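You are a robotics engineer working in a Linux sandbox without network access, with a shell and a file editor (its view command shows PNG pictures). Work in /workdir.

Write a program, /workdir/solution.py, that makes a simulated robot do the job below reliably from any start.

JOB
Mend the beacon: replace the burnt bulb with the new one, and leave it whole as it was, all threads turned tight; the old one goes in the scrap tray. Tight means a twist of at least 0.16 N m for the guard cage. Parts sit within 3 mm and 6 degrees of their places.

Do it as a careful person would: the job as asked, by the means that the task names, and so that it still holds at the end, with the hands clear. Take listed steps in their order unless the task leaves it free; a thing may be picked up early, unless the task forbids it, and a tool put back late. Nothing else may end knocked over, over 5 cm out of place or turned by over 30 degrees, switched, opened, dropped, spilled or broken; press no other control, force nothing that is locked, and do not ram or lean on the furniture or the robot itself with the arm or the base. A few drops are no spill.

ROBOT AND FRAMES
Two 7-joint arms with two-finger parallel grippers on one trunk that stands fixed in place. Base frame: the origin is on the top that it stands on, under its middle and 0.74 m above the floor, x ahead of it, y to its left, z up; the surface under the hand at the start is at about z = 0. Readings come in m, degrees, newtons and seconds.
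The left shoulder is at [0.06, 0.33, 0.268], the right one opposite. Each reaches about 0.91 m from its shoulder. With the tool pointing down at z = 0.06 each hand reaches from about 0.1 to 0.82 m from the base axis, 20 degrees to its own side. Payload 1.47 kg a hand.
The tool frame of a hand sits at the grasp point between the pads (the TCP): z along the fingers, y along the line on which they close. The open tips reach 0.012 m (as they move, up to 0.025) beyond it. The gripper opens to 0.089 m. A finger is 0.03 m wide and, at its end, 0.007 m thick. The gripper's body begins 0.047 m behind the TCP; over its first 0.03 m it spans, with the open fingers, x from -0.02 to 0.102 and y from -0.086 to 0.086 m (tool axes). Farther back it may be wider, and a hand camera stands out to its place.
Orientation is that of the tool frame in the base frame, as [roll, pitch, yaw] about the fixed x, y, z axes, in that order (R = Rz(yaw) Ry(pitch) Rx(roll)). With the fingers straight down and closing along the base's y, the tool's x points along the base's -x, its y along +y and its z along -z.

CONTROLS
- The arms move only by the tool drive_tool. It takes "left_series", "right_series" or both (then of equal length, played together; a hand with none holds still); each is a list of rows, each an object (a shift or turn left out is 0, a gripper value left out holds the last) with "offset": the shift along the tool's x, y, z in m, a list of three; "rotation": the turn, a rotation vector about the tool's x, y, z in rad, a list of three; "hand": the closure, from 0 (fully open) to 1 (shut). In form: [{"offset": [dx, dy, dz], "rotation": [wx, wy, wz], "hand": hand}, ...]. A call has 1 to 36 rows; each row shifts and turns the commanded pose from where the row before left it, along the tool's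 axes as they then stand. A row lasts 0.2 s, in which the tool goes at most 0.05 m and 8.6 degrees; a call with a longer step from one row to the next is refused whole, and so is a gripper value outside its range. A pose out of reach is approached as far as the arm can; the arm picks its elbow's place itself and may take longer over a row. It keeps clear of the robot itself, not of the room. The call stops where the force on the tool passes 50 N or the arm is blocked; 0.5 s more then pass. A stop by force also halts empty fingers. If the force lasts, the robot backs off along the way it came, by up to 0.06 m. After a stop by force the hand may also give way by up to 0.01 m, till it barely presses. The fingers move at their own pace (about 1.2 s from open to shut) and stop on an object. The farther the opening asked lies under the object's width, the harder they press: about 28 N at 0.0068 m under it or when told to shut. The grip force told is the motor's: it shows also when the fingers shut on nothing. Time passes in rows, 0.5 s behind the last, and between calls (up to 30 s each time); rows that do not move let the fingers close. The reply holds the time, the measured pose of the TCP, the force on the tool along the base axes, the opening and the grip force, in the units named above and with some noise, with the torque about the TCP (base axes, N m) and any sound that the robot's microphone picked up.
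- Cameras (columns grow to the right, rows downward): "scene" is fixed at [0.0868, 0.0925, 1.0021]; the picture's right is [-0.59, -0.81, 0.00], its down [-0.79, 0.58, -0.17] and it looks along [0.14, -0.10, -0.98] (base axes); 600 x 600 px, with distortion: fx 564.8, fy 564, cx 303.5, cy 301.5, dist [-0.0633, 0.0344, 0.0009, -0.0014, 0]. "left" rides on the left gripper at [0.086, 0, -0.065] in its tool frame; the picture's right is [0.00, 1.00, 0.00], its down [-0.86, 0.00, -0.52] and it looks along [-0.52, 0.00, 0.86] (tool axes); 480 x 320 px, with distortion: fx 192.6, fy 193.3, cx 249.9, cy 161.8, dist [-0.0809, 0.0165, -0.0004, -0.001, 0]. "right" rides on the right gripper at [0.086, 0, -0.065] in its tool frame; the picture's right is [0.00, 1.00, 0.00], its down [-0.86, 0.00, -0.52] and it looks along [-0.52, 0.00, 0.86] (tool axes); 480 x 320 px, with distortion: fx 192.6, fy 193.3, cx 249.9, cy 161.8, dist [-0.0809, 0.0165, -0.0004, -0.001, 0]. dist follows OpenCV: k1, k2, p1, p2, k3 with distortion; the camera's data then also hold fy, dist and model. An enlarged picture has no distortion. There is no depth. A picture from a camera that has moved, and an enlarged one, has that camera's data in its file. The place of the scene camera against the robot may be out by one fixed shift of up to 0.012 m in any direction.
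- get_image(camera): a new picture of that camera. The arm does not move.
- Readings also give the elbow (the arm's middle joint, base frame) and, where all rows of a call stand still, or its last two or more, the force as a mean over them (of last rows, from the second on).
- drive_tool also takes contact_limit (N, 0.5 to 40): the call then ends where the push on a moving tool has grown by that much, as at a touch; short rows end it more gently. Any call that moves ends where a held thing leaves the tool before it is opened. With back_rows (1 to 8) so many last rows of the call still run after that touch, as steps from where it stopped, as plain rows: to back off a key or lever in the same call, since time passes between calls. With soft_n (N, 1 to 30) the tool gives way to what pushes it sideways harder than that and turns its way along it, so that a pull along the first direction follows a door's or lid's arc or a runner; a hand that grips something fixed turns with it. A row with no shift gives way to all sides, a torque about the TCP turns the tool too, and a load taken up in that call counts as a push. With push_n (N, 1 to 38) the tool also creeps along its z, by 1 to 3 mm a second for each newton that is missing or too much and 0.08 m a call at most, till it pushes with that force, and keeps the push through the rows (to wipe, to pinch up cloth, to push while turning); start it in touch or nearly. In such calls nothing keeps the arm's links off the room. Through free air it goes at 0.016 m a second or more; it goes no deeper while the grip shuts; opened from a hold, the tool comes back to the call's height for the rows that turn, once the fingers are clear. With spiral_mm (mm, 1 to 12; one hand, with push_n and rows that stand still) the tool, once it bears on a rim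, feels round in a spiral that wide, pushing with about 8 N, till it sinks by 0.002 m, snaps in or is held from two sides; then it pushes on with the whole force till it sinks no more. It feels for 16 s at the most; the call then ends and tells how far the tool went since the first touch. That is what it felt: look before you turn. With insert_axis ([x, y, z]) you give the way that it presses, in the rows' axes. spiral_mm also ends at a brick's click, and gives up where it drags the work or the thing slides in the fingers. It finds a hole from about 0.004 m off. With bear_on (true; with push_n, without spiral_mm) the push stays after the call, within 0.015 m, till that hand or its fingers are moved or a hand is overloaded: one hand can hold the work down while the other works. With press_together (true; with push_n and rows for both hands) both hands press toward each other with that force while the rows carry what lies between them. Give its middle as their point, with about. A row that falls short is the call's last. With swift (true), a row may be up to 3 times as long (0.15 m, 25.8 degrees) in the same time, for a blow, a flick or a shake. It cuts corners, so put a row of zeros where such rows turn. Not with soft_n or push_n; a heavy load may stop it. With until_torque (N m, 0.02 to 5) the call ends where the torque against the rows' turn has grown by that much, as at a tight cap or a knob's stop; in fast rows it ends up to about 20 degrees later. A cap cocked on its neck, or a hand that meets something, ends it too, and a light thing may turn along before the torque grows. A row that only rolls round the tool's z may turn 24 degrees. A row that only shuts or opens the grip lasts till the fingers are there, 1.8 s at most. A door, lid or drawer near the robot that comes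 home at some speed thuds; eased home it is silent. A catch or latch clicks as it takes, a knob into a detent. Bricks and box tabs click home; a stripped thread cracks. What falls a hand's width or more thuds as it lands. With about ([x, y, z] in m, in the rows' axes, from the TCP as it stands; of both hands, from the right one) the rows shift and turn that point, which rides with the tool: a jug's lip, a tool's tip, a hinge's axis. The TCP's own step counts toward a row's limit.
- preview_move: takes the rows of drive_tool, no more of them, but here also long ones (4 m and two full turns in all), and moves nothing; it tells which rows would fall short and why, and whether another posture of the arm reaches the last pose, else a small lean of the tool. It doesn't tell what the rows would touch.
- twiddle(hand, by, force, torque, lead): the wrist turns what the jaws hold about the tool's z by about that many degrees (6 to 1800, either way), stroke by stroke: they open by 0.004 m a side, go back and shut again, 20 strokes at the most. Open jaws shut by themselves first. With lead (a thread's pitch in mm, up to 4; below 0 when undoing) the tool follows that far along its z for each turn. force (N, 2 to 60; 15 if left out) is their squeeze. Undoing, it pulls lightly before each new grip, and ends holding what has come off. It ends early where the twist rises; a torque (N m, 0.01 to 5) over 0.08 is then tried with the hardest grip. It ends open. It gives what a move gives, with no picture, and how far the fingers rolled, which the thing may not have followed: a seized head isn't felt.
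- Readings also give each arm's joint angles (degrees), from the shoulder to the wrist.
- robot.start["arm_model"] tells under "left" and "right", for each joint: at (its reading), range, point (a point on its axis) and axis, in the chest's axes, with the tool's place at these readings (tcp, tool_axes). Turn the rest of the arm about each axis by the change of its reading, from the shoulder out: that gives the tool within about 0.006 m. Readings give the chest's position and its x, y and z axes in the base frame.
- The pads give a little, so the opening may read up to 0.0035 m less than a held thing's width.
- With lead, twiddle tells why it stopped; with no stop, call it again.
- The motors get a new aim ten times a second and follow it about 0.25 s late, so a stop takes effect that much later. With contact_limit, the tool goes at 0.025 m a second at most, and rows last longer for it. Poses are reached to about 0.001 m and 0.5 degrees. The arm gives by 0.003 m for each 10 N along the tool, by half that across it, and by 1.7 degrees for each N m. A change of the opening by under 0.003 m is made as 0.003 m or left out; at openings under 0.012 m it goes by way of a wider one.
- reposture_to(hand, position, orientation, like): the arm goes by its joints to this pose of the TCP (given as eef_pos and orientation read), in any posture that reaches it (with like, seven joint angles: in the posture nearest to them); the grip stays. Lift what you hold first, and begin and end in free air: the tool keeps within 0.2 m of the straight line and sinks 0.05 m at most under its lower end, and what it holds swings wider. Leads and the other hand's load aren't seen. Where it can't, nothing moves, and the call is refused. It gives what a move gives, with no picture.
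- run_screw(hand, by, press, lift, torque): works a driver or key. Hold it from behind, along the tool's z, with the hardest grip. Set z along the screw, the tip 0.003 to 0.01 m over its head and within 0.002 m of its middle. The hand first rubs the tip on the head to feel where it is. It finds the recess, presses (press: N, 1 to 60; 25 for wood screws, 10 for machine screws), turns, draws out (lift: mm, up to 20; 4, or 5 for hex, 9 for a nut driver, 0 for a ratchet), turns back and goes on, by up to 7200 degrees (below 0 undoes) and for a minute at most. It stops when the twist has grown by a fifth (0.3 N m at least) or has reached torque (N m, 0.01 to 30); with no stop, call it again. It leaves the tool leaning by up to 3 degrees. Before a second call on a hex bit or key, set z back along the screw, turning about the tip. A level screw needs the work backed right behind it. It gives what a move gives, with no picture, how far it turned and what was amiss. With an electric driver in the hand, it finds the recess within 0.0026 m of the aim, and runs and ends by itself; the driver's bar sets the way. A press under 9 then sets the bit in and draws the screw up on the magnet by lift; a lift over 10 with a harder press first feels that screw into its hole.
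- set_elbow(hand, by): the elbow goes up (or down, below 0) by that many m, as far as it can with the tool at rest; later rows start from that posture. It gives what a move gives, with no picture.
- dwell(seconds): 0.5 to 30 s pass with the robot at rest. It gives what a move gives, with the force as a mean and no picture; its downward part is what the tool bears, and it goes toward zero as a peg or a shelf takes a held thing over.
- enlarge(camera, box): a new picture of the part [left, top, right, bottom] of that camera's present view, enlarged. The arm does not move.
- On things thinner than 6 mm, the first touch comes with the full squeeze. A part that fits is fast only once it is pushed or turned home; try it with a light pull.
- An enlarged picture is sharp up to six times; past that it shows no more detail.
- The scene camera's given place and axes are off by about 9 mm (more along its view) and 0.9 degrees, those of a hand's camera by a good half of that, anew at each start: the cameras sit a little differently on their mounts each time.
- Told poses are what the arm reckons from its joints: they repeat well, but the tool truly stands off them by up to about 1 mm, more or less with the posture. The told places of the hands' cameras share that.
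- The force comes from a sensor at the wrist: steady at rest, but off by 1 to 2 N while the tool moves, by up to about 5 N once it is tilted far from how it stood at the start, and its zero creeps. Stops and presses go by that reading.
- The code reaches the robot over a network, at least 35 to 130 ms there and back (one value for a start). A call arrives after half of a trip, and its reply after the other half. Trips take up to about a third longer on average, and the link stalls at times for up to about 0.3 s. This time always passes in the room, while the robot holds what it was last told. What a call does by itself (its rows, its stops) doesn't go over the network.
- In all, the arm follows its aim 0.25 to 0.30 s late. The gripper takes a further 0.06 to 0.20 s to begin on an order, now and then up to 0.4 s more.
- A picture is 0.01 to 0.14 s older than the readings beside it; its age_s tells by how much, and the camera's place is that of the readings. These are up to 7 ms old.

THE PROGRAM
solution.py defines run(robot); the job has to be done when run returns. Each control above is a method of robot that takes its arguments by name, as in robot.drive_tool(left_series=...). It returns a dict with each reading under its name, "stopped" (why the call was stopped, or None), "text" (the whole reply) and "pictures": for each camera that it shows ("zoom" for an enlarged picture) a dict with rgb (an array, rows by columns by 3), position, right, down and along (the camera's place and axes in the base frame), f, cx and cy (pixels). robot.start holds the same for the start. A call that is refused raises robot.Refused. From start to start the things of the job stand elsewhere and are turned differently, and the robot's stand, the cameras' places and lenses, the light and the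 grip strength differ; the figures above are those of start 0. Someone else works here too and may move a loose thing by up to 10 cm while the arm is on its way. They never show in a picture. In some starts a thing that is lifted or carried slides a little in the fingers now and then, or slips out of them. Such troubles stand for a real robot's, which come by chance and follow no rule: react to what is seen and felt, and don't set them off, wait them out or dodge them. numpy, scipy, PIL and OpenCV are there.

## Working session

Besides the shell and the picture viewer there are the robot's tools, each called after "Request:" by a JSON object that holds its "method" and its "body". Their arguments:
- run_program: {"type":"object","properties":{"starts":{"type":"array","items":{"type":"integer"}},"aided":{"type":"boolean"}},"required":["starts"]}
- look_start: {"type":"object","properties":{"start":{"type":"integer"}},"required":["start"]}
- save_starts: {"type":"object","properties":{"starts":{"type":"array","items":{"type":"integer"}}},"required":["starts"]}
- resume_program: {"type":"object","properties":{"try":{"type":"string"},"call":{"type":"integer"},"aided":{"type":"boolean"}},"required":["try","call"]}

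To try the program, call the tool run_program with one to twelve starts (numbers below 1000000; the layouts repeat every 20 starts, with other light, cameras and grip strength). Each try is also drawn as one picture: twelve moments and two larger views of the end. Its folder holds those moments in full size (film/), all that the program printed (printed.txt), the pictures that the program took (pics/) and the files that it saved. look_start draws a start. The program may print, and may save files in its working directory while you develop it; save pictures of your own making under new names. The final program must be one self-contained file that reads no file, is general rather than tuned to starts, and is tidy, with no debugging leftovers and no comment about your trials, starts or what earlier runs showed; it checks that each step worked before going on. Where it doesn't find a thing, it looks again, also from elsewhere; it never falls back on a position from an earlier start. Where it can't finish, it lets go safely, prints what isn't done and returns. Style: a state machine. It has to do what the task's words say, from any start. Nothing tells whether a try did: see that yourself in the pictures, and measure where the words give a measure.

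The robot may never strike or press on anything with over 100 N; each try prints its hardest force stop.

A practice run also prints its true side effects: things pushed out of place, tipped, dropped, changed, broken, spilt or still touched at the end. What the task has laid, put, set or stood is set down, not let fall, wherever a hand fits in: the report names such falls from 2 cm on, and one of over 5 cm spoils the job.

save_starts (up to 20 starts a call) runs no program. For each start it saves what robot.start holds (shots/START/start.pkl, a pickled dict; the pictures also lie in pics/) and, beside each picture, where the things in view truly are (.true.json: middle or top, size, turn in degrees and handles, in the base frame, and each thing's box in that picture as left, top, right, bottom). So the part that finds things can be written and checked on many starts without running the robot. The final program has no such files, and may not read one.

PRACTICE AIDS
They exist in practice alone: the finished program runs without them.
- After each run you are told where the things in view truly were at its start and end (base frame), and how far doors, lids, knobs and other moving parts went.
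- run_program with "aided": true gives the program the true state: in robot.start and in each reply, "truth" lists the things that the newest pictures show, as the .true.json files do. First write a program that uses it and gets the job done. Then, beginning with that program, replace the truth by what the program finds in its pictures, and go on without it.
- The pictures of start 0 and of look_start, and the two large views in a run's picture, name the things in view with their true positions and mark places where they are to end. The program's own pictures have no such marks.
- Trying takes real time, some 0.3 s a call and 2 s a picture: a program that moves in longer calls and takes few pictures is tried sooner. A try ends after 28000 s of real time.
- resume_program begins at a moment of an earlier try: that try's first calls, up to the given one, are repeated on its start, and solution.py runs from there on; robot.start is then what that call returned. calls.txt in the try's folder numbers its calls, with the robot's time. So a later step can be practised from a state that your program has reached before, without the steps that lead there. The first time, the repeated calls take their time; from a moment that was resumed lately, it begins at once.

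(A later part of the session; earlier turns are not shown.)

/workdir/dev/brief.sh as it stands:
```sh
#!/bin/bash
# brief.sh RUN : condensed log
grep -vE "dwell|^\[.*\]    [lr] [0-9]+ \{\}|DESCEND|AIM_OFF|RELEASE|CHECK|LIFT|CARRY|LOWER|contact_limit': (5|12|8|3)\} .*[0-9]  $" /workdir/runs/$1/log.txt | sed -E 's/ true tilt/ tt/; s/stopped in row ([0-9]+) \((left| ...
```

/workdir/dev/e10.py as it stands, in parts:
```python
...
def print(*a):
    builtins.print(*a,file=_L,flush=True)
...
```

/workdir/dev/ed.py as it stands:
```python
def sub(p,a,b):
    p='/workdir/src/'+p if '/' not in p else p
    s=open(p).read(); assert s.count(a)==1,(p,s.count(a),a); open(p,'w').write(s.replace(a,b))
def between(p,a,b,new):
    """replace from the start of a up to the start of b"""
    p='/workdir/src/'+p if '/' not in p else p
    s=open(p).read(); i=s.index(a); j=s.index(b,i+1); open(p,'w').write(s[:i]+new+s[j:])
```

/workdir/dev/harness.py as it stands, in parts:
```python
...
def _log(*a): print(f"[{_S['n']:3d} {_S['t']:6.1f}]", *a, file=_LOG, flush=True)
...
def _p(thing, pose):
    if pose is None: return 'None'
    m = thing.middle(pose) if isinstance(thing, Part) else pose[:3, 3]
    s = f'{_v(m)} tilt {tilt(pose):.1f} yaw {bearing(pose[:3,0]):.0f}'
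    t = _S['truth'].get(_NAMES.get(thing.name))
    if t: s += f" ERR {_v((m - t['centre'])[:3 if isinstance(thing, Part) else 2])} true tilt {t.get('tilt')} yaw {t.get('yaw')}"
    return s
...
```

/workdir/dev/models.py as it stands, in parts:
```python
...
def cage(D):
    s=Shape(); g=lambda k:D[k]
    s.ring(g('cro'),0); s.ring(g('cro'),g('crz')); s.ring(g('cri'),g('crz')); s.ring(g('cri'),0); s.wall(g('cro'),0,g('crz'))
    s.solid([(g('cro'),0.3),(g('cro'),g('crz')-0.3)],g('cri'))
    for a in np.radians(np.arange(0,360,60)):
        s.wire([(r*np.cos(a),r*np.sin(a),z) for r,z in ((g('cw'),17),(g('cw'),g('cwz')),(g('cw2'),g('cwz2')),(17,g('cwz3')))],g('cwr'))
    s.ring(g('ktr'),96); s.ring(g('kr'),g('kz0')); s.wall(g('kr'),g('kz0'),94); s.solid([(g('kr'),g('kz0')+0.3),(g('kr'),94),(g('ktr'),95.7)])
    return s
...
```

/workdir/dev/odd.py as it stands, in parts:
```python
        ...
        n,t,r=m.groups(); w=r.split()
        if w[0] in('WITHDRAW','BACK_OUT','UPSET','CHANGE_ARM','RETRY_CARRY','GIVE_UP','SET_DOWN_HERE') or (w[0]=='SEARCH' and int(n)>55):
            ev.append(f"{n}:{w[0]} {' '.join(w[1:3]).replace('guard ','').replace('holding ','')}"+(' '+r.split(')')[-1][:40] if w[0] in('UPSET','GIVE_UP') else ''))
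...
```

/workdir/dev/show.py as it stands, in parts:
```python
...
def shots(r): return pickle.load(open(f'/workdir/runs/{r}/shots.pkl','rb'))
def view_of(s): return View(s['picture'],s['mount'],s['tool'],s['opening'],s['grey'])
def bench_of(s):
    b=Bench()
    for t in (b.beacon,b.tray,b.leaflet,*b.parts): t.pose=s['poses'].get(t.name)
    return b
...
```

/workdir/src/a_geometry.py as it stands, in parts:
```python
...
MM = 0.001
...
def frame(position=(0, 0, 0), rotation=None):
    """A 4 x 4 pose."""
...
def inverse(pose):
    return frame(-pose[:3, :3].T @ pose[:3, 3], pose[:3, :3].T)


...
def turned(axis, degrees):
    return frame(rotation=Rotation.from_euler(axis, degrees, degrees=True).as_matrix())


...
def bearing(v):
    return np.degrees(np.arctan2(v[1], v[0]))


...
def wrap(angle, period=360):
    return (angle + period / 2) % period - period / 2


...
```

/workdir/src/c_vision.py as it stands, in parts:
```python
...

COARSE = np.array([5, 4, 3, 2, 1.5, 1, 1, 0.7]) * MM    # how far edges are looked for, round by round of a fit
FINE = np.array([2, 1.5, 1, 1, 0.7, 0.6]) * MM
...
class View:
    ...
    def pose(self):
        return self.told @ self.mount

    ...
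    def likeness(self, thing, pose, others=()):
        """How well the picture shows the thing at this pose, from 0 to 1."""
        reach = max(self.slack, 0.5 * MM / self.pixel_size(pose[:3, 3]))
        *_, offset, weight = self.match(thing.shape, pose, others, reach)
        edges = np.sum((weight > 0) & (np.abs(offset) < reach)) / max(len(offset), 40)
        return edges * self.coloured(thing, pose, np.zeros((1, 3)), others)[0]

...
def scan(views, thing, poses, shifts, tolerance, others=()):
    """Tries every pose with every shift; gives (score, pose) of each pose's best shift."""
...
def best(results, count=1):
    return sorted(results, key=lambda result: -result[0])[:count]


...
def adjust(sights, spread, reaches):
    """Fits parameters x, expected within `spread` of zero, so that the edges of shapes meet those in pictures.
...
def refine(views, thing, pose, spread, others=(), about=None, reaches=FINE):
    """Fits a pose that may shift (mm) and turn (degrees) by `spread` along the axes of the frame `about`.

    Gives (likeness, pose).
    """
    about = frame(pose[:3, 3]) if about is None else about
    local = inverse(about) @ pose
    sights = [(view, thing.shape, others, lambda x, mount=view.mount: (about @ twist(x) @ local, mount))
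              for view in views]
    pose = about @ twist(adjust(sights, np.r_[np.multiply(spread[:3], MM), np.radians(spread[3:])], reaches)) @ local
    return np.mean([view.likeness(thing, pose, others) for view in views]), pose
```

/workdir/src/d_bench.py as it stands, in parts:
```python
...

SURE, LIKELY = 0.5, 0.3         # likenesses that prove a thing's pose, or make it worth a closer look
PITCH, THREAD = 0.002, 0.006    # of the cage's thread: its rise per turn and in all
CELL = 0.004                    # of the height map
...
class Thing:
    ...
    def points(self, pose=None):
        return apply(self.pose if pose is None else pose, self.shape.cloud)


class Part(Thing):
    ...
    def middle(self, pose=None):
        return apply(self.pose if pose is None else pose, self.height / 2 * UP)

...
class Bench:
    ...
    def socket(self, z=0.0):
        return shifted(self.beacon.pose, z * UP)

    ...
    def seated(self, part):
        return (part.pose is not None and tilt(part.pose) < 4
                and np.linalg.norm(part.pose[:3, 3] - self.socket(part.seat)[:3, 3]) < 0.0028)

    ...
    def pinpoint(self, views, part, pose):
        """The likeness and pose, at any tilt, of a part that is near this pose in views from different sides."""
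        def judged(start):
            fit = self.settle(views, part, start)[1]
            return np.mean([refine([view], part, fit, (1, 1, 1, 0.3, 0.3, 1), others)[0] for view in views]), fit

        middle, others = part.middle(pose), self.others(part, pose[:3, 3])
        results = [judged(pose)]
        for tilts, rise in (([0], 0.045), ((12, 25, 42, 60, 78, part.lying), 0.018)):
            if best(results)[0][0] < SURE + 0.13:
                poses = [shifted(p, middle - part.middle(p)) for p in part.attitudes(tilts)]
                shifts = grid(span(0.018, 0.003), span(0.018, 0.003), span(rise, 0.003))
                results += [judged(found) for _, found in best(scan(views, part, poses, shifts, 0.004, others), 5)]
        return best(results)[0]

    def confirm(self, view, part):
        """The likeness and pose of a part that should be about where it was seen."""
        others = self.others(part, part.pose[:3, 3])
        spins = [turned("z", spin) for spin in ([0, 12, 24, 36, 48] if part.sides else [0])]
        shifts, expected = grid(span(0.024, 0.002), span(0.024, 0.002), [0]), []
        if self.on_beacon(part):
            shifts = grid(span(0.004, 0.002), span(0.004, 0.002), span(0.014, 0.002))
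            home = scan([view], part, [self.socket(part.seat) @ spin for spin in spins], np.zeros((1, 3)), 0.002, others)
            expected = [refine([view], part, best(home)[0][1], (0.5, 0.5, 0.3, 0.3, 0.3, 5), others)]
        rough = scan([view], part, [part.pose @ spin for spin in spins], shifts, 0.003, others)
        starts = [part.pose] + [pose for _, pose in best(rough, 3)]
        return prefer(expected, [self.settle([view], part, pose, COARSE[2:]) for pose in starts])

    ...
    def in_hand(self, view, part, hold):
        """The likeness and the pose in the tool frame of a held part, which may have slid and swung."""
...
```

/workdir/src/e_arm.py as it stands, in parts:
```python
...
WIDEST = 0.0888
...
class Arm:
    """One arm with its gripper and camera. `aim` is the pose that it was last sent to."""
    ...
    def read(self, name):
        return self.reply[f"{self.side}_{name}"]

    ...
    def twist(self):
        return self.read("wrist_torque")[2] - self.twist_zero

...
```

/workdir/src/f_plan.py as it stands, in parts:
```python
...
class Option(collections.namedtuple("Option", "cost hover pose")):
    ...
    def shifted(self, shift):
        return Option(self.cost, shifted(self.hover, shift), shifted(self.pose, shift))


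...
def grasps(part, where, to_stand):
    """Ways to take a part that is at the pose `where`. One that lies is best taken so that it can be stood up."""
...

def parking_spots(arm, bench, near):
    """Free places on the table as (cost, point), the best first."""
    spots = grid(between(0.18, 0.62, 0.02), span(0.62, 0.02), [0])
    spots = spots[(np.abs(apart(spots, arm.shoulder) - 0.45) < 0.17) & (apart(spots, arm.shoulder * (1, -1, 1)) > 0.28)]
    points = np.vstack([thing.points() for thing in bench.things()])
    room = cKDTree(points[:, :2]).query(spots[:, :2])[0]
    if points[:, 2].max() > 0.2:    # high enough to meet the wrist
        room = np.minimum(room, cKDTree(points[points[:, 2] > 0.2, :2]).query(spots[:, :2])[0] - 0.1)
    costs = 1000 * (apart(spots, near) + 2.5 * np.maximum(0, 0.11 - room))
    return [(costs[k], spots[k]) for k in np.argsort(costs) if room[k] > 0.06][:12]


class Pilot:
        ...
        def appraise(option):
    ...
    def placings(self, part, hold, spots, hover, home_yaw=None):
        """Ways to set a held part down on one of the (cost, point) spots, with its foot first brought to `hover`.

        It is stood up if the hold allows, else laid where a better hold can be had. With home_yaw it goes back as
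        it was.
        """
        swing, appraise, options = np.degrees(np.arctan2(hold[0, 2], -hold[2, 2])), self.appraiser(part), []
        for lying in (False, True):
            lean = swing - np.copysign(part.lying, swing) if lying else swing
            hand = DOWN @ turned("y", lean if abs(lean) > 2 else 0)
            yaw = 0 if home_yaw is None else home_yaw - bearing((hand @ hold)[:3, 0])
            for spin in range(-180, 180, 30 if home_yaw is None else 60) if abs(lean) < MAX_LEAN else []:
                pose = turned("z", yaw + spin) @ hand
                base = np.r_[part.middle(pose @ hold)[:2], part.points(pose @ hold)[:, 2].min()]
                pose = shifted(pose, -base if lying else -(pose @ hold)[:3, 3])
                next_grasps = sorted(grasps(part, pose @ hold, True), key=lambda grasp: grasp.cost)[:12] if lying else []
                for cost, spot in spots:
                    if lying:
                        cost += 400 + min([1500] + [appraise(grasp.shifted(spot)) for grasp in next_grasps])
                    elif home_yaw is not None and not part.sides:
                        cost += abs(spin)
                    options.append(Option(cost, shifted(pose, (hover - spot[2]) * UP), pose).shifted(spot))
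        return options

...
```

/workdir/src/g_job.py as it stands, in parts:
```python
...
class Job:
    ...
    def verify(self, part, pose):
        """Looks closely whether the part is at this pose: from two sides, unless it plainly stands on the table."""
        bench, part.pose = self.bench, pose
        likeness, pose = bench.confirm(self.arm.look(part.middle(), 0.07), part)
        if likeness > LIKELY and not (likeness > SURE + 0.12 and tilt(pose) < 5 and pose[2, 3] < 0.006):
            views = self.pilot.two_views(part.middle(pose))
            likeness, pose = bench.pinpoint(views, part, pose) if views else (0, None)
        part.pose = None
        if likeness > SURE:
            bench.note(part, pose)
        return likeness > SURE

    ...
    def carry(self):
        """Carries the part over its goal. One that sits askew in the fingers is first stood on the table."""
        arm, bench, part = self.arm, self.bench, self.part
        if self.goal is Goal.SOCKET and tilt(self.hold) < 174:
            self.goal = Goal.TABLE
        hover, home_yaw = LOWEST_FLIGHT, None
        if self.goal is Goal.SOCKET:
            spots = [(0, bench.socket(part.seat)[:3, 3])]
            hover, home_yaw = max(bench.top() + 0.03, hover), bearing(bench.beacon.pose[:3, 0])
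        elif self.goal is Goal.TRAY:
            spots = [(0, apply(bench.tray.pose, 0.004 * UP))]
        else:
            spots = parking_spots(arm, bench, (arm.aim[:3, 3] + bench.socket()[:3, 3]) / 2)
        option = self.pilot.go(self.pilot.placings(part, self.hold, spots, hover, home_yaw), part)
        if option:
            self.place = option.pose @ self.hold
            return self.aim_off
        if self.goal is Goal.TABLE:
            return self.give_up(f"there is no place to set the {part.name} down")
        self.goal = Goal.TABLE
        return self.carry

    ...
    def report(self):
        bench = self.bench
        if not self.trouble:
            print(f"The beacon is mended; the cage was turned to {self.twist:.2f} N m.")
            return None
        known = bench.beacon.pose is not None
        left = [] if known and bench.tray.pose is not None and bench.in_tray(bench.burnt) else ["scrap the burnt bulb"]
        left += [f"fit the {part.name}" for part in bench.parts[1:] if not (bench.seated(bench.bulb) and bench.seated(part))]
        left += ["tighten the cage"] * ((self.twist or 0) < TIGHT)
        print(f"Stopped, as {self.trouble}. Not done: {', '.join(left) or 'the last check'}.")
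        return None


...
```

View /workdir/my/z.png

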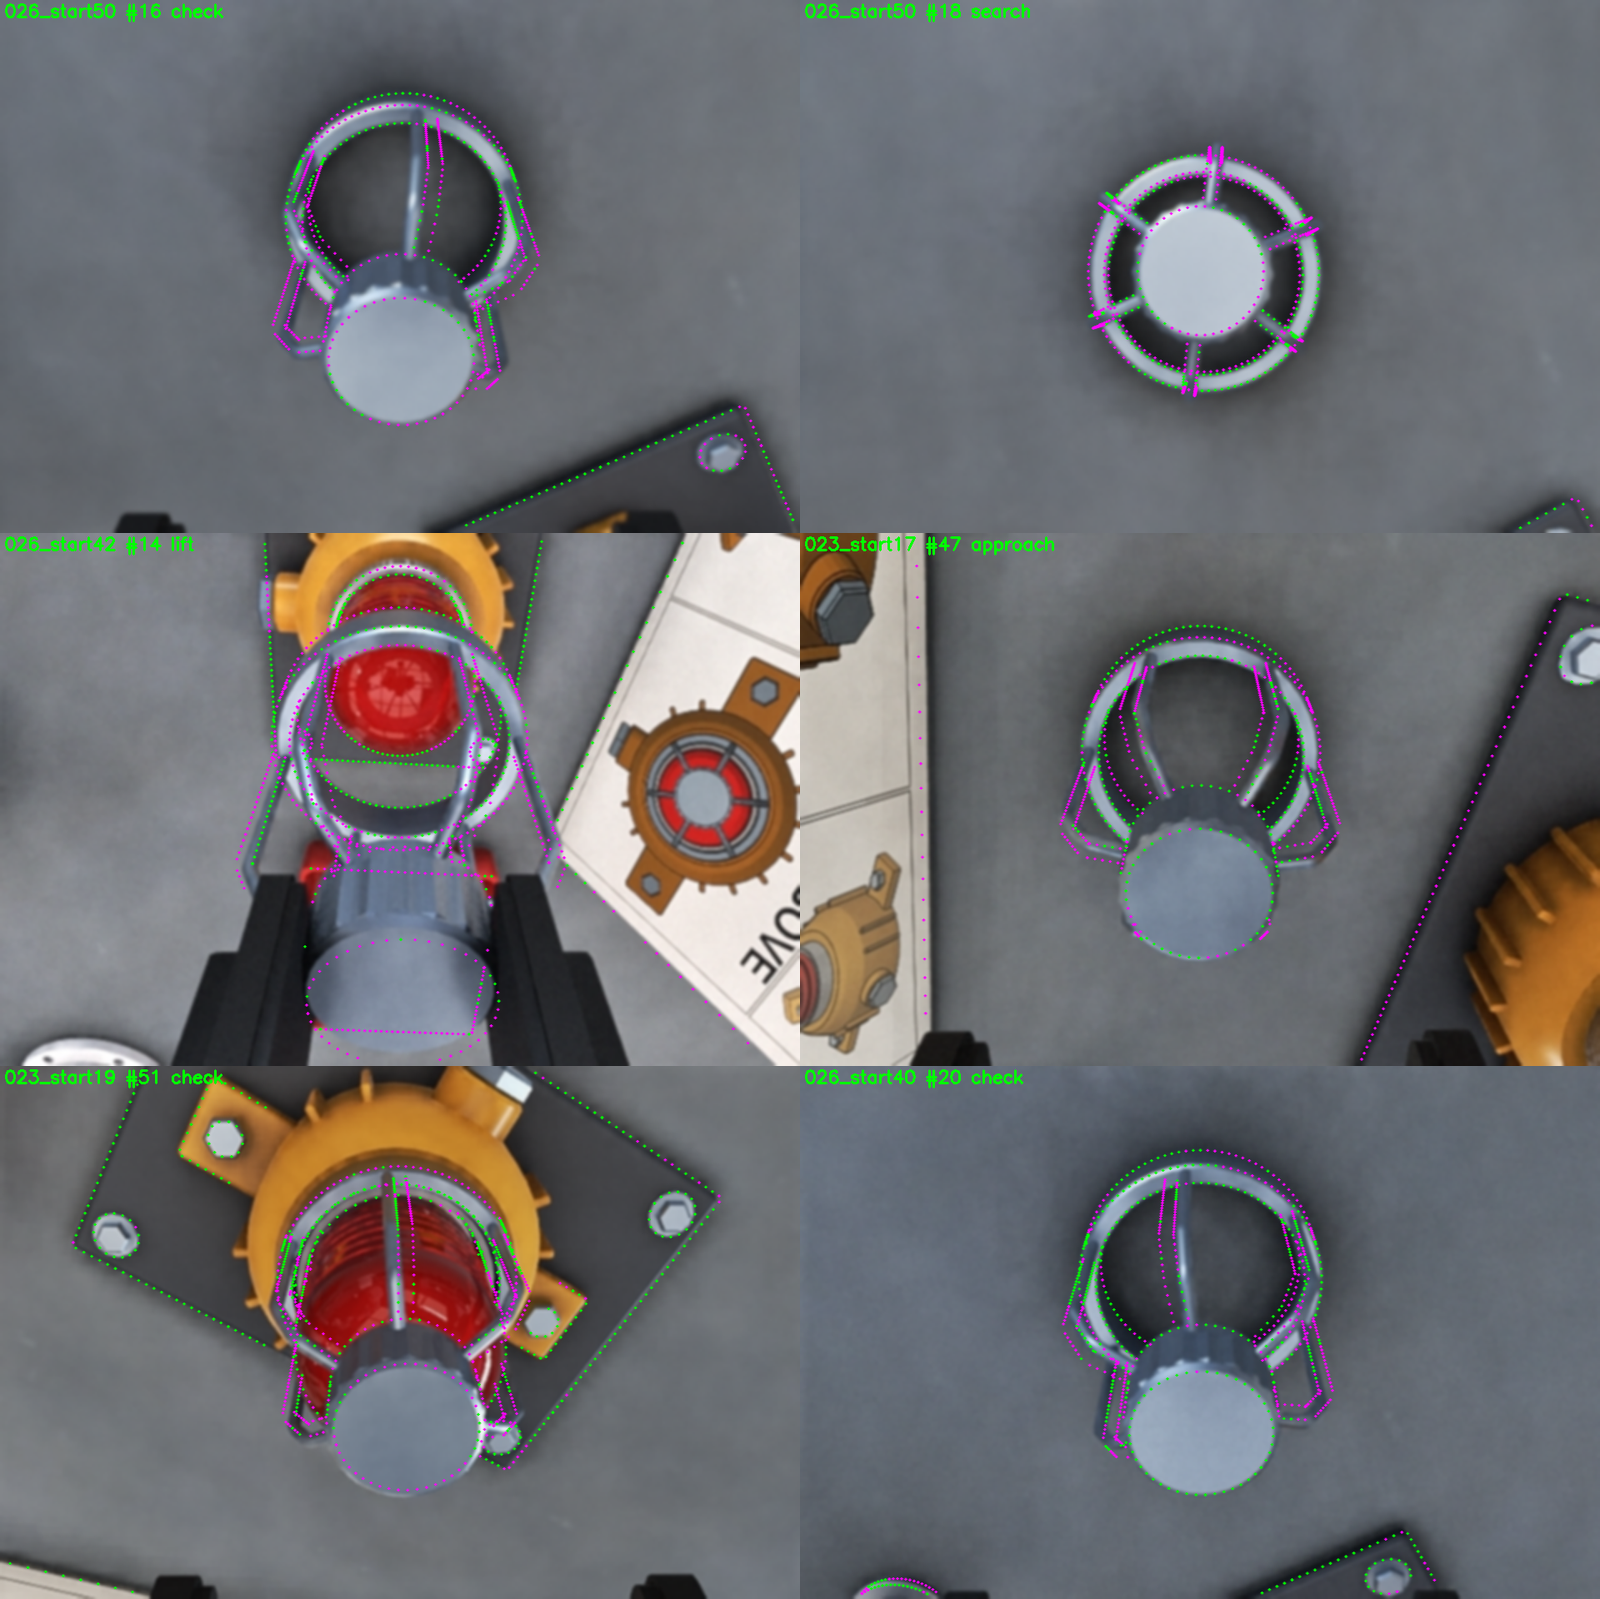

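```bash
cd /workdir/dev && python3 - <<'E'
from ed import *
between('c_vision.py','    about = frame(pose[:3, 3]) if about is None else about','\0' if False else '    return np.mean([view.likeness(thing, pose, others) for view in views]), pose','@@')
s=open('/workdir/src/c_vision.py').read()
s=s[:s.index('@@')]+'''    about = frame(pose[:3, 3]) if about is None else about
    spread = np.r_[np.multiply(spread[:3], MM), np.radians(spread[3:])]

    def fitted(start, reaches):
        local = inverse(about) @ start
        sights = [(view, thing.shape, others, lambda x, mount=view.mount: (about @ twist(x) @ local, mount))
                  for view in views]
        fit = about @ twist(adjust(sights, spread, reaches)) @ local
        return np.mean([view.likeness(thing, fit, others) for view in views]), fit

    results = [fitted(pose, reaches)]
    if len(thing.shape.wires) and LIKELY < results[0][0] < SURE + 0.13:     # a wire may have been met by its far side
        results += [fitted(results[0][1] @ turned("z", spin), FINE[2:]) for spin in (-6, 6)]
    return best(results)[0]
'''
open('/workdir/src/c_vision.py','w').write(s)
sub('d_bench.py','''SURE, LIKELY = 0.5, 0.3         # likenesses that prove a thing's pose, or make it worth a closer look
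''','')
sub('c_vision.py','''COARSE = np.array([5''','''PLAIN, SURE, LIKELY = 0.63, 0.5, 0.3                    # likenesses: beyond doubt, good enough, worth a closer look
COARSE = np.array([5''')
sub('c_vision.py','< SURE + 0.13:     #','< PLAIN:       #')
sub('d_bench.py','SURE + 0.13','PLAIN')
sub('g_job.py','SURE + 0.12','PLAIN')
sub('d_bench.py','''            home = scan([view], part, [self.socket(part.seat) @ spin for spin in spins], np.zeros((1, 3)), 0.002, others)
            expected = [refine([view], part, best(home)[0][1], (0.5, 0.5, 0.3, 0.3, 0.3, 5), others)]''','''            homes = [self.socket(part.seat) @ spin for spin in spins]
            home = best(scan([view], part, homes, np.zeros((1, 3)), 0.002, others))[0][1]
            expected = [refine([view], part, home, (0.5, 0.5, 0.3, 0.3, 0.3, 5), others)]''')
sub('f_plan.py','''def parking_spots(arm, bench, near):
    """Free places on the table as (cost, point), the best first."""''','''def parking_spots(arm, bench, near, blocked):
    """Free places on the table as (cost, point), the best first; blocked are poses where the hand met something."""''')
sub('f_plan.py','''    room = cKDTree(points[:, :2]).query(spots[:, :2])[0]
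''','''    room = cKDTree(np.vstack([points] + [pose[:3, 3] for pose in blocked])[:, :2]).query(spots[:, :2])[0]
''')
sub('f_plan.py','''                next_grasps = sorted(grasps(part, pose @ hold, True), key=lambda grasp: grasp.cost)[:12] if lying else []
                for cost, spot in spots:
                    if lying:
                        cost += 400 + min([1500] + [appraise(grasp.shifted(spot)) for grasp in next_grasps])''','''                regrasps = sorted(grasps(part, pose @ hold, True), key=lambda grasp: grasp.cost)[:12] if lying else []
                for cost, spot in spots:
                    if lying:
                        cost += 400 + min([1500] + [appraise(grasp.shifted(spot)) for grasp in regrasps])''')
sub('g_job.py','bench.socket()[:3, 3]) / 2)','bench.socket()[:3, 3]) / 2, self.pilot.blocked)')
sub('g_job.py','''        left += [f"fit the {part.name}" for part in bench.parts[1:] if not (bench.seated(bench.bulb) and bench.seated(part))]''','''        swapped = bench.seated(bench.bulb)
        left += [f"fit the {part.name}" for part in bench.parts[1:] if not (swapped and bench.seated(part))]''')
E
cat > drops.py <<'E'

# ---- dev only: lets go of the held part at random moments of a carry
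MAX_MOVES = 26
_follow = Arm.follow
_D = {}
def _butter(self, poses):
    job = _S['job']
    if not _D:
        _D['rng'] = np.random.default_rng(int(abs(self.robot.start['left_eef_pos'][0]) * 1e4 + abs(self.robot.start['right_eef_pos'][1]) * 1e7))
        _D['at'] = set(_D['rng'].choice(_CARRIES, _NDROPS, replace=False).tolist()); _D['n'] = -1
    if _S.get('state') == 'carry' and self.squeezing and len(poses) > 3:
        _D['n'] += 1
        if _D['n'] in _D['at']:
            k = int(_D['rng'].integers(1, len(poses) - 1))
            _follow(self, poses[:k]); _log('DROP', job.part.name, _p(job.part, self.pose @ job.hold))
            self.robot.drive_tool(**{f'{self.side}_series': [{'hand': 1 - (job.part.width + 0.008) / WIDEST}]})
            self.robot.dwell(seconds=0.5)
            self.reply = self.robot.drive_tool(**{f'{self.side}_series': [{'hand': 1 - self.opening / WIDEST}]})
            poses = poses[k:k + 1]
    return _follow(self, poses)
Arm.follow = _butter
_CARRIES, _NDROPS = 9, 2
E
sed -i "s/'GIVE_UP','SET_DOWN_HERE'/'GIVE_UP','SET_DOWN_HERE','DROP'/" odd.py
cat > t5.py <<'E'
from show import *
for r,k in (('026_start50',16),('023_start17',47),('023_start19',51),('026_start40',20),('020_start15',14),('023_start17',14),('023_start19',14),('026_start42',14),('026_start41',12),('026_start50',14)):
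    s=shots(r)[k]; b=bench_of(s); v=view_of(s); t0=time.time()
    if 'guard cage' in s['poses']: q,P=b.confirm(v,b.cage)
    else: q,P=b.in_hand(v,b.cage,s['hold']); P=v.tool@P
    t=s['truth']['guard cage']; print(r,k,'%.2f'%q,1000*(b.cage.middle(P)-t['centre']),'%.1f'%wrap(bearing(P[:3,0])-t['yaw'],60),'%.1fs'%(time.time()-t0))
E
python3 t5.py; cd ..; dev/build.sh harness.py drops.py
```

```text
026_start50 16 0.61 [ 0.66 -1.37 -0.54] -0.3 0.4s
023_start17 47 0.67 [-0.47  0.31 -0.53] -0.5 1.1s
023_start19 51 0.71 [-0.56 -0.71 -0.05] -0.1 1.3s
026_start40 20 0.71 [-0.52 -0.95 -0.34] 0.3 0.4s
020_start15 14 0.68 [-0.22 -0.13 -0.35] 0.4 0.4s
023_start17 14 0.72 [-0.38 -0.23 -0.51] -0.7 1.2s
023_start19 14 0.66 [-0.95 -0.28  1.61] -0.1 0.4s
026_start42 14 0.71 [ 0.98 -0.21 -0.23] -0.3 3.2s
026_start41 12 0.69 [-0.25  0.68 -0.45] -0.6 2.8s
026_start50 14 0.69 [ 0.5  -1.16 -0.61] -0.6 3.3s
1736 lines
```

Request:
{"method": "run_program", "body": {"starts": [52,53,54,55,56,57,58,59], "aided": true}}

```text
start 52: the program ran to its end; ended at 704 s after 348 calls; force stops 0; side effects: none; picture: runs/027_start52/film.png
truly, at the start (base frame, m): bulb middle [0.19, 0.141, 0.029], turned 59.0 degrees; beacon dome middle [0.34, 0.15, 0.095], turned -90.0 degrees; guard cage middle [0.34, 0.15, 0.106], turned -90.0 degrees; scrap tray top [0.35, -0.08, 0.004], turned -90.0 degrees; leaflet middle [0.538, 0.286, 0.133], turned -92.0 degrees; scrap tray middle [0.35, -0.08, 0.015], turned -90.0 degrees
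truly, at the end (base frame, m): bulb middle [0.341, 0.15, 0.087], turned 31.0 degrees; beacon dome middle [0.34, 0.149, 0.095], turned 159.0 degrees; guard cage middle [0.34, 0.15, 0.106], turned -24.0 degrees; burnt bulb middle [0.35, -0.081, 0.019], turned 95.0 degrees; scrap tray top [0.35, -0.08, 0.004], turned -90.0 degrees; leaflet middle [0.538, 0.286, 0.133], turned -92.0 degrees
The beacon is mended; the cage was turned to 0.29 N m.

start 53: the program ran to its end; ended at 718 s after 358 calls; force stops 0; side effects: none; picture: runs/027_start53/film.png
truly, at the start (base frame, m): bulb middle [0.208, 0.238, 0.029], turned 135.0 degrees; beacon dome middle [0.34, 0.05, 0.095], turned -90.0 degrees; guard cage middle [0.34, 0.05, 0.106], turned -90.0 degrees; scrap tray top [0.35, -0.18, 0.004], turned -90.0 degrees; scrap tray middle [0.35, -0.18, 0.015], turned -90.0 degrees; leaflet middle [0.648, 0.019, 0.133], turned -105.0 degrees
truly, at the end (base frame, m): beacon dome middle [0.341, 0.05, 0.095], turned -88.0 degrees; guard cage middle [0.34, 0.05, 0.106], turned 152.0 degrees; burnt bulb middle [0.35, -0.18, 0.033], turned -90.0 degrees; scrap tray top [0.35, -0.18, 0.004], turned -90.0 degrees; box of beacon domes middle [0.73, 0.65, 0.05], turned -87.0 degrees
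The beacon is mended; the cage was turned to 0.29 N m.

start 54: the program ran to its end; ended at 574 s after 294 calls; force stops 0; side effects: none; picture: runs/027_start54/film.png
truly, at the start (base frame, m): bulb middle [0.171, 0.014, 0.029], turned -13.0 degrees; beacon dome middle [0.29, 0.1, 0.095], turned -90.0 degrees; guard cage middle [0.29, 0.1, 0.106], turned -90.0 degrees; scrap tray top [0.3, -0.13, 0.004], turned -90.0 degrees; leaflet middle [0.537, 0.235, 0.133], turned -110.0 degrees; scrap tray middle [0.3, -0.13, 0.015], turned -90.0 degrees
truly, at the end (base frame, m): bulb middle [0.29, 0.1, 0.087], turned -30.0 degrees; holding collar middle [0.29, 0.1, 0.075], turned -134.0 degrees; beacon dome middle [0.377, 0.199, 0.03], turned -70.0 degrees; guard cage middle [0.341, 0.252, 0.048], turned -65.0 degrees; burnt bulb middle [0.3, -0.13, 0.033], turned -90.0 degrees; scrap tray top [0.3, -0.13, 0.004], turned -90.0 degrees; box of beacon domes middle [0.68, 0.7, 0.05], turned -87.0 degrees; box of spare seals middle [0.695, -0.535, 0.03], turned -86.0 degrees
Stopped, as neither hand can reach the dome. Not done: fit the dome, fit the guard cage, tighten the cage.

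start 55: the program ran to its end; ended at 716 s after 385 calls; force stops 0; side effects: none; picture: runs/027_start55/film.png
truly, at the start (base frame, m): bulb middle [0.418, 0.215, 0.029], turned -29.0 degrees; beacon dome middle [0.34, 0.0, 0.095], turned -90.0 degrees; guard cage middle [0.34, 0.0, 0.106], turned -90.0 degrees; scrap tray top [0.35, -0.23, 0.004], turned -90.0 degrees; scrap tray middle [0.35, -0.23, 0.015], turned -90.0 degrees
truly, at the end (base frame, m): bulb middle [0.341, 0.0, 0.087], turned -30.0 degrees; beacon dome middle [0.34, 0.001, 0.095], turned -130.0 degrees; guard cage middle [0.34, 0.0, 0.106], turned -85.0 degrees; burnt bulb middle [0.349, -0.23, 0.033], turned -90.0 degrees; scrap tray top [0.35, -0.23, 0.004], turned -90.0 degrees; box of beacon domes middle [0.73, 0.6, 0.05], turned -87.0 degrees
The beacon is mended; the cage was turned to 0.30 N m.

start 56: the program ran to its end; ended at 850 s after 309 calls; force stops 0; side effects: none; picture: runs/027_start56/film.png
truly, at the start (base frame, m): bulb middle [0.173, 0.122, 0.029], turned 135.0 degrees; beacon dome middle [0.29, 0.1, 0.095], turned -90.0 degrees; guard cage middle [0.29, 0.1, 0.106], turned -90.0 degrees; scrap tray top [0.3, -0.13, 0.004], turned -90.0 degrees; scrap tray middle [0.3, -0.13, 0.015], turned -90.0 degrees; leaflet middle [0.604, 0.163, 0.133], turned -82.0 degrees
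truly, at the end (base frame, m): bulb middle [0.29, 0.1, 0.087], turned 149.0 degrees; beacon dome middle [0.29, 0.1, 0.095], turned -91.0 degrees; guard cage middle [0.389, 0.313, 0.048], turned -4.0 degrees; burnt bulb middle [0.299, -0.132, 0.033], turned -90.0 degrees; scrap tray top [0.3, -0.13, 0.004], turned -90.0 degrees; box of beacon domes middle [0.68, 0.7, 0.05], turned -87.0 degrees; box of spare seals middle [0.695, -0.535, 0.03], turned -86.0 degrees
Stopped, as the guard cage was not found. Not done: fit the guard cage, tighten the cage.

start 57: the program ran to its end; ended at 703 s after 356 calls; force stops 0; side effects: none; picture: runs/027_start57/film.png
truly, at the start (base frame, m): bulb middle [0.284, 0.219, 0.029], turned -114.0 degrees; beacon dome middle [0.29, 0.05, 0.095], turned -90.0 degrees; guard cage middle [0.29, 0.05, 0.106], turned -90.0 degrees; scrap tray top [0.3, -0.18, 0.004], turned -90.0 degrees; scrap tray middle [0.3, -0.18, 0.015], turned -90.0 degrees; leaflet middle [0.621, -0.045, 0.133], turned -86.0 degrees
truly, at the end (base frame, m): bulb middle [0.29, 0.05, 0.087], turned -91.0 degrees; beacon dome middle [0.29, 0.05, 0.095], turned -43.0 degrees; guard cage middle [0.29, 0.05, 0.106], turned -31.0 degrees; burnt bulb middle [0.3, -0.181, 0.033], turned -90.0 degrees; scrap tray top [0.3, -0.18, 0.004], turned -90.0 degrees; box of beacon domes middle [0.68, 0.65, 0.05], turned -87.0 degrees; box of spare seals middle [0.695, -0.585, 0.03], turned -86.0 degrees
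The beacon is mended; the cage was turned to 0.39 N m.

start 58: the program ran to its end; ended at 500 s after 268 calls; force stops 0; side effects: none; picture: runs/027_start58/film.png
truly, at the start (base frame, m): bulb middle [0.368, 0.265, 0.029], turned 105.0 degrees; beacon dome middle [0.34, 0.1, 0.095], turned -90.0 degrees; guard cage middle [0.34, 0.1, 0.106], turned -90.0 degrees; scrap tray top [0.35, -0.13, 0.004], turned -90.0 degrees; leaflet middle [0.562, 0.216, 0.133], turned -85.0 degrees; scrap tray middle [0.35, -0.13, 0.015], turned -90.0 degrees
truly, at the end (base frame, m): bulb middle [0.34, 0.1, 0.087], turned 90.0 degrees; holding collar middle [0.34, 0.1, 0.075], turned -91.0 degrees; beacon dome middle [0.263, -0.044, 0.026], turned -25.0 degrees; guard cage middle [0.181, 0.041, 0.048], turned -92.0 degrees; burnt bulb middle [0.35, -0.13, 0.033], turned -90.0 degrees; scrap tray top [0.35, -0.13, 0.004], turned -90.0 degrees
Stopped, as neither hand can reach the dome. Not done: fit the dome, fit the guard cage, tighten the cage.

start 59: the program ran to its end; ended at 861 s after 452 calls; force stops 0; side effects: none; picture: runs/027_start59/film.png
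truly, at the start (base frame, m): bulb middle [0.192, 0.037, 0.029], turned 63.0 degrees; beacon dome middle [0.34, 0.1, 0.095], turned -90.0 degrees; guard cage middle [0.34, 0.1, 0.106], turned -90.0 degrees; scrap tray top [0.35, -0.13, 0.004], turned -90.0 degrees; scrap tray middle [0.35, -0.13, 0.015], turned -90.0 degrees; leaflet middle [0.653, 0.049, 0.133], turned -77.0 degrees
truly, at the end (base frame, m): bulb middle [0.34, 0.1, 0.087], turned 89.0 degrees; beacon dome middle [0.34, 0.1, 0.095], turned 3.0 degrees; guard cage middle [0.34, 0.1, 0.106], turned -86.0 degrees; burnt bulb middle [0.349, -0.13, 0.033], turned -90.0 degrees; scrap tray top [0.35, -0.13, 0.004], turned -90.0 degrees
The beacon is mended; the cage was turned to 0.30 N m.
```

```bash
cd /workdir; python3 dev/odd.py 027 800; for r in 54 58; do echo == $r; dev/brief.sh 027_start$r 170 | grep -v "preview:" | tail -14; done; echo == 56; dev/brief.sh 027_start56 210 | grep -v preview: | sed -n '/DROP guard/,$p' | head -24
```

```text
027_start52 t=704.2 moves 11 upsets 2 handovers 0 twist 0.29 trouble None cpu 147
    145:DROP burnt bulb; 149:UPSET burnt bulb  the part has left the fingers; 151:SEARCH burnt bulb; 156:confirm#30 burnt bulb 0.34 err9.9; 176:slid burnt bulb -24mm sw90; 179:in_hand#37 burnt bulb 0.49 err1.3; 179:slid burnt bulb -24mm sw90; 244:DROP dome (179.0; 248:UPSET dome SOCKET  the part has left the fingers; 250:SEARCH dome SOCKET; 255:confirm#54 dome 0.49 err1.9; 279:spiral
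027_start53 t=717.8 moves 11 upsets 2 handovers 0 twist 0.29 trouble None cpu 173
    86:DROP cage; 90:UPSET cage  the part has left the fingers; 93:SEARCH cage; 97:confirm#17 cage 0.44 err199.5; 103:pinpoint#19 cage 0.2 err193.1; 104:confirm#20 cage 0.11 err25.4; 105:confirm#21 cage 0.13 err30.9; 106:confirm#22 cage 0.48 err3.7; 112:pinpoint#24 cage 0.52 err1.2; 144:DROP collar; 148:UPSET collar  the part has left the fingers; 150:SEARCH collar; 154:confirm#32 collar 0.46 err1.2; 268:between_jaws#60 cage 0.54 err0.9; 271:slid cage -42mm sw60
027_start54 t=574.4 moves 15 upsets 2 handovers 7 twist None trouble neither hand can reach the dome cpu 132
    68:DROP cage; 72:UPSET cage  the part has left the fingers; 74:SEARCH cage; 78:confirm#14 cage 0.47 err0.7; 176:between_jaws#36 collar 0.0 err95.9; 176:WITHDRAW collar; 177:SEARCH collar; 213:DROP dome (336.5; 217:UPSET dome SOCKET  the part has left the fingers; 219:SEARCH dome SOCKET; 224:confirm#48 dome 0.44 err17.0; 230:pinpoint#50 dome 0.49 err4.6; 231:confirm#51 dome 0.2 err26.6; 232:confirm#52 dome 0.17 err26.5; 233:confirm#53 dome 0.32 err11.6; 239:pinpoint#55 dome 0.47 err4.7; 240:confirm#56 dome 0.22 err9.4; 241:confirm#57 dome 0.24 err26.4; 246:confirm#59 dome 0.22 err277.1; 247:confirm#60 dome 0.25 err351.5; 248:confirm#61 dome 0.24 err371.1; 249:confirm#62 dome 0.51 err4.7; 255:pinpoint#64 dome 0.53 err5.3; 255:CHANGE_ARM dome SOCKET; 276:CHANGE_ARM dome SOCKET; 280:CHANGE_ARM
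027_start55 t=715.8 moves 14 upsets 2 handovers 0 twist 0.3 trouble None cpu 96
    157:DROP new bulb; 161:UPSET new bulb  the part has left the fingers; 163:SEARCH new bulb; 220:DROP dome (298.2; 224:UPSET dome SOCKET  the part has left the fingers; 226:SEARCH dome SOCKET; 230:confirm#48 dome 0.27 err280.5; 234:confirm#50 dome 0.47 err13.2; 251:slid dome -31mm sw75; 277:slid dome -20mm sw60; 287:in_hand#61 dome 0.86 err8.0; 287:slid dome -4mm sw36; 287:RETRY_CARRY dome TABLE; 290:in_hand#62 dome 0.87 err8.0; 298:confirm#63 dome 0.34 err5.3; 298:SEARCH dome TABLE
027_start56 t=849.6 moves 8 upsets 1 handovers 0 twist None trouble the guard cage was not found cpu 449
    211:DROP cage; 215:UPSET cage  the part has left the fingers; 217:SEARCH cage; 221:confirm#47 cage 0.26 err257.7; 222:confirm#48 cage 0.21 err257.7; 223:confirm#49 cage 0.21 err262.9; 224:confirm#50 cage 0.44 err187.7; 230:pinpoint#52 cage 0.32 err187.6; 231:confirm#53 cage 0.19 err249.2; 232:confirm#54 cage 0.12 err240.9; 236:confirm#56 cage 0.39 err253.7; 242:pinpoint#58 cage 0.24 err227.1; 243:confirm#59 cage 0.23 err2.6; 244:confirm#60 cage 0.19 err21.1; 245:confirm#61 cage 0.17 err249.5; 246:confirm#62 cage 0.14 err19.6; 247:confirm#63 cage 0.17 err17.8; 251:confirm#65 cage 0.22 err238.3; 252:confirm#66 cage 0.2 err105.8; 253:confirm#67 cage 0.21 err236.7; 254:confirm#68 cage 0.26 err13.0; 255:confirm#69 cage 0.32 err275.5; 261:pinpoint#71 cage 0.19 err276.1; 262:confirm#72 cage 0.21 
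027_start57 t=703.2 moves 12 upsets 2 handovers 0 twist 0.39 trouble None cpu 138
    87:DROP dome (318.9; 91:UPSET dome TABLE  the part has left the fingers; 93:SEARCH dome TABLE; 97:confirm#18 dome 0.38 err13.9; 103:pinpoint#20 dome 0.55 err2.9; 140:DROP burnt bulb; 144:UPSET burnt bulb  the part has left the fingers; 146:SEARCH burnt bulb; 150:confirm#29 burnt bulb 0.26 err0.0; 151:confirm#30 burnt bulb 0.23 err0.0; 152:confirm#31 burnt bulb 0.41 err14.0; 189:between_jaws#41 #41 0.0s new bulb 0.01 err95.4; 189:WITHDRAW new bulb; 190:SEARCH new bulb; 213:slid new bulb 6mm sw1; 243:confirm#56 dome 0.81 err3.9; 247:between_jaws#57 dome 0.58 err4.2; 250:slid dome -15mm sw54; 253:in_hand#59 dome 0.9 err3.1
027_start58 t=499.7 moves 14 upsets 2 handovers 7 twist None trouble neither hand can reach the dome cpu 84
    98:DROP dome (291.7; 102:UPSET dome TABLE  the part has left the fingers; 104:SEARCH dome TABLE; 108:confirm#18 dome 0.22 err12.8; 109:confirm#19 dome 0.36 err12.8; 115:pinpoint#21 dome 0.72 err2.7; 148:in_hand#27 burnt bulb 0.78 err2.4; 150:DROP burnt bulb; 155:UPSET burnt bulb  the part has left the fingers; 157:SEARCH burnt bulb; 172:between_jaws#32 #32 0.1s burnt bulb 0.66 err2.8; 175:in_hand#33 burnt bulb 0.73 err2.3; 230:CHANGE_ARM dome SOCKET; 250:CHANGE_ARM dome SOCKET; 254:CHANGE_ARM dome SOCKET; 257:CHANGE_ARM dome SOCKET; 260:CHANGE_ARM dome SOCKET; 263:CHANGE_ARM dome SOCKET; 266:CHANGE_ARM dome SOCKET; 266:GIVE_UP dome SOCKET  neither hand can reach the dome
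027_start59 t=860.8 moves 14 upsets 2 handovers 0 twist 0.3 trouble None cpu 170
    101:DROP dome (390.8; 105:UPSET dome TABLE  the part has left the fingers; 107:SEARCH dome TABLE; 111:confirm#20 dome 0.33 err14.1; 153:in_hand#29 burnt bulb 0.49 err1.8; 208:confirm#42 dome 0.52 err2.2; 214:WITHDRAW dome SOCKET; 215:SEARCH dome SOCKET; 219:confirm#44 dome 0.23 err15.6; 220:confirm#45 dome 0.24 err15.7; 221:confirm#46 dome 0.13 err32.5; 222:confirm#47 dome 0.42 err1.2; 233:confirm#50 dome 0.51 err2.1; 239:WITHDRAW dome SOCKET; 240:SEARCH dome SOCKET; 245:confirm#52 dome 0.4 err14.4; 258:between_jaws#56 dome 0.68 err2.7; 261:slid dome -45mm sw92; 274:confirm#59 dome 0.49 err1.2; 274:SEARCH dome TABLE; 280:confirm#61 dome 0.25 err160.7; 281:confirm#62 dome 0.31 err14.0; 297:in_hand#67 dome 0.76 err6.1; 297:slid dome -6mm sw42; 307:DROP dome (478.6; 311:UPSET dome TABLE  the 
== 54
[283  565.0] CHANGE_ARM dome SOCKET right elbow (145.1 -261.0 545.0)
[286  567.6]    r 0 {'hand': 'right', 'position': [0.4194, -0.5794, 0.3605], 'orientation': [-179.9, 0.0, -89.8], 'like': [56.0, -17.5, -17.1, 103.7, -5.0, 93.1, -140.6]}
[286  567.6] APPROACH dome SOCKET left elbow (39.7 392.1 557.8)
[286  567.6] CHANGE_ARM dome SOCKET left elbow (39.7 392.1 557.8)
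[289  570.1]    l 0 {'hand': 'left', 'position': [0.4201, 0.5805, 0.3602], 'orientation': [180.0, 0.3, -60.0], 'like': [80.4, -52.0, -42.0, 123.6, -32.2, 98.5, -134.0]} p
[289  570.1] APPROACH dome SOCKET right elbow (143.9 -259.9 544.8)
[289  570.1] CHANGE_ARM dome SOCKET right elbow (143.9 -259.9 544.8)
[292  572.7]    r 0 {'hand': 'right', 'position': [0.4194, -0.5795, 0.3605], 'orientation': [-179.9, 0.0, -89.8], 'like': [56.0, -17.5, -17.1, 103.7, -5.0, 93.1, -140.6]}
[292  572.7] APPROACH dome SOCKET left elbow (41.1 392.0 558.1)
[292  572.7] CHANGE_ARM dome SOCKET left elbow (41.1 392.0 558.1)
[292  572.7] GIVE_UP dome SOCKET left elbow (41.1 392.0 558.1) neither hand can reach the dome
[292  572.7] RETIRE dome TABLE left elbow (41.1 392.0 558.1)
[294  574.4] REPORT dome TABLE left elbow (41.1 392.0 558.1)
[294  574.4] END moves 15 upsets 2 handovers 7 twist None trouble neither hand can reach the dome cpu 132
== 58
[257  490.2] CHANGE_ARM dome SOCKET right elbow (176.1 -241.9 528.1)
[260  492.8]    r 0 {'hand': 'right', 'position': [0.4197, -0.5796, 0.3605], 'orientation': [179.9, 0.1, -90.1], 'like': [40.0, -14.5, 7.3, 102.3, 1.8, 92.1, -132.8]} p=(
[260  492.8] APPROACH dome SOCKET left elbow (46.0 381.0 561.1)
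[260  492.8] CHANGE_ARM dome SOCKET left elbow (46.0 381.0 561.1)
[263  495.4]    l 0 {'hand': 'left', 'position': [0.4204, 0.5811, 0.3601], 'orientation': [179.9, 0.2, -60.1], 'like': [64.5, -47.3, -24.3, 122.8, -18.0, 101.2, -136.1]} 
[263  495.4] APPROACH dome SOCKET right elbow (175.1 -242.0 528.0)
[263  495.4] CHANGE_ARM dome SOCKET right elbow (175.1 -242.0 528.0)
[266  498.0]    r 0 {'hand': 'right', 'position': [0.4196, -0.5797, 0.3604], 'orientation': [179.9, 0.1, -90.1], 'like': [40.0, -14.5, 7.3, 102.3, 1.8, 92.1, -132.8]} p=(
[266  498.0] APPROACH dome SOCKET left elbow (49.0 377.0 562.0)
[266  498.0] CHANGE_ARM dome SOCKET left elbow (49.0 377.0 562.0)
[266  498.0] GIVE_UP dome SOCKET left elbow (49.0 377.0 562.0) neither hand can reach the dome
[266  498.0] RETIRE dome TABLE left elbow (49.0 377.0 562.0)
[268  499.7] REPORT dome TABLE left elbow (49.0 377.0 562.0)
[268  499.7] END moves 14 upsets 2 handovers 7 twist None trouble neither hand can reach the dome cpu 84
== 56
[211  414.0] DROP guard cage (326.0 170.8 195.9) tilt 0.4 yaw -95 ERR (-15.0 -131.2 117.9) tt 0 yaw -44.0
[215  418.7] UPSET guard cage SOCKET left elbow (-74.0 320.0 534.0) the part has left the fingers
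[215  418.7] RECOVER guard cage SOCKET left elbow (-74.0 320.0 534.0)
[217  422.1] SEARCH guard cage SOCKET left elbow (-74.2 320.9 534.0)
[220  426.7]   candidates #46 4.1s guard cage [0] 0.36 (283.5 92.3 126.6) tilt 19.9 yaw -107 ERR (-105.5 -220.7 78.6) tt 180 yaw -4.0 | 0.27 (326.4 62.5 47.9) tilt 2.1 yaw 40 ERR (-62.6 -250.5 -0.1) true tilt 1
[221  426.7]   confirm #47 0.7s guard cage 0.26 (280.4 88.4 112.6) tilt 19.1 yaw -80 ERR (-108.6 -224.6 64.6) tt 180 yaw -4.0
[222  426.7]   confirm #48 0.6s guard cage 0.21 (324.3 63.6 47.9) tilt 1.1 yaw 87 ERR (-64.7 -249.4 -0.1) tt 180 yaw -4.0
[223  426.7]   confirm #49 0.7s guard cage 0.21 (282.8 91.7 142.2) tilt 3.8 yaw 31 ERR (-106.2 -221.3 94.2) tt 180 yaw -4.0
[223  426.7]   candidates #49 14.9s guard cage [96] 0.40 (305.5 159.6 35.4) tilt 94.5 yaw -82 ERR (-83.5 -153.4 -12.6) tt 180 yaw -4.0 | 0.36 (283.5 92.3 126.6) tilt 19.9 yaw -107 ERR (-105.5 -220.7 78.6) true 
[224  426.7]   confirm #50 1.2s guard cage 0.44 (303.6 146.3 35.3) tilt 94.2 yaw -89 ERR (-85.4 -166.7 -12.7) tt 180 yaw -4.0
[230  457.2]   pinpoint #52 17.0s guard cage 0.32 (302.8 147.2 31.7) tilt 96.9 yaw -88 ERR (-86.2 -165.8 -16.3) tt 180 yaw -4.0
[231  457.2]   confirm #53 0.7s guard cage 0.19 (283.0 96.9 112.4) tilt 19.9 yaw -108 ERR (-106.0 -216.1 64.4) tt 180 yaw -4.0
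[232  457.2]   confirm #54 0.7s guard cage 0.12 (289.8 101.3 105.9) tilt 0.0 yaw -44 ERR (-99.2 -211.7 57.9) tt 180 yaw -4.0
[235  482.2]   candidates #55 5.4s guard cage [0] 0.44 (290.2 95.5 132.9) tilt 97.6 yaw -80 ERR (-98.8 -217.5 84.9) tt 180 yaw -4.0 | 0.36 (390.2 317.8 47.8) tilt 4.9 yaw 43 ERR (1.2 4.8 -0.2) true tilt 180 yaw
[236  482.2]   confirm #56 1.4s guard cage 0.39 (289.5 95.7 133.0) tilt 97.4 yaw -80 ERR (-99.5 -217.3 85.0) tt 180 yaw -4.0
[242  496.4]   pinpoint #58 28.4s guard cage 0.24 (301.0 113.9 112.8) tilt 24.6 yaw 95 ERR (-88.0 -199.1 64.8) tt 180 yaw -4.0
[243  496.4]   confirm #59 0.3s guard cage 0.23 (389.6 310.5 47.8) tilt 5.2 yaw 48 ERR (0.6 -2.5 -0.2) tt 180 yaw -4.0
[244  496.4]   confirm #60 0.2s guard cage 0.19 (393.6 333.6 48.0) tilt 1.8 yaw 56 ERR (4.6 20.6 0.0) tt 180 yaw -4.0
[244  496.4]   candidates #60 41.2s guard cage [96] 0.44 (290.2 95.5 132.9) tilt 97.6 yaw -80 ERR (-98.8 -217.5 84.9) tt 180 yaw -4.0 | 0.34 (382.9 303.8 35.1) tilt 96.9 yaw -16 ERR (-6.1 -9.2 -12.9) true tilt 
[245  496.4]   confirm #61 0.8s guard cage 0.17 (292.7 94.0 118.9) tilt 98.4 yaw -80 ERR (-96.3 -219.0 70.9) tt 180 yaw -4.0
[246  496.4]   confirm #62 0.2s guard cage 0.14 (392.6 326.9 34.7) tilt 96.3 yaw -23 ERR (3.6 13.9 -13.3) tt 180 yaw -4.0
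[247  496.4]   confirm #63 0.2s guard cage 0.17 (393.5 324.8 35.4) tilt 95.5 yaw 9 ERR (4.5 11.8 -12.6) tt 180 yaw -4.0
[250  562.6]   candidates #64 6.2s guard cage [0] 0.28 (290.9 107.3 118.7) tilt 19.4 yaw -165 ERR (-98.1 -205.7 70.7) tt 180 yaw -4.0 | 0.25 (490.8 310.7 48.0) tilt 2.1 yaw 30 ERR (101.8 -2.3 0.0) true tilt 180
[251  562.6]   confirm #65 0.6s guard cage 0.22 (290.6 107.9 118.9) tilt 19.7 yaw -165 ERR (-98.4 -205.1 70.9) tt 180 yaw -4.0
```

```bash
cd /workdir && python3 - <<'E'
import cv2,numpy as np
ims=[cv2.imread(f'runs/027_start{k}/film.png')[600:,120:520] for k in (54,56,58)]
cv2.imwrite('my/z.png',cv2.resize(np.hstack(ims),None,fx=1.4,fy=1.4,interpolation=cv2.INTER_CUBIC))
E
```

```text
(no output)
```

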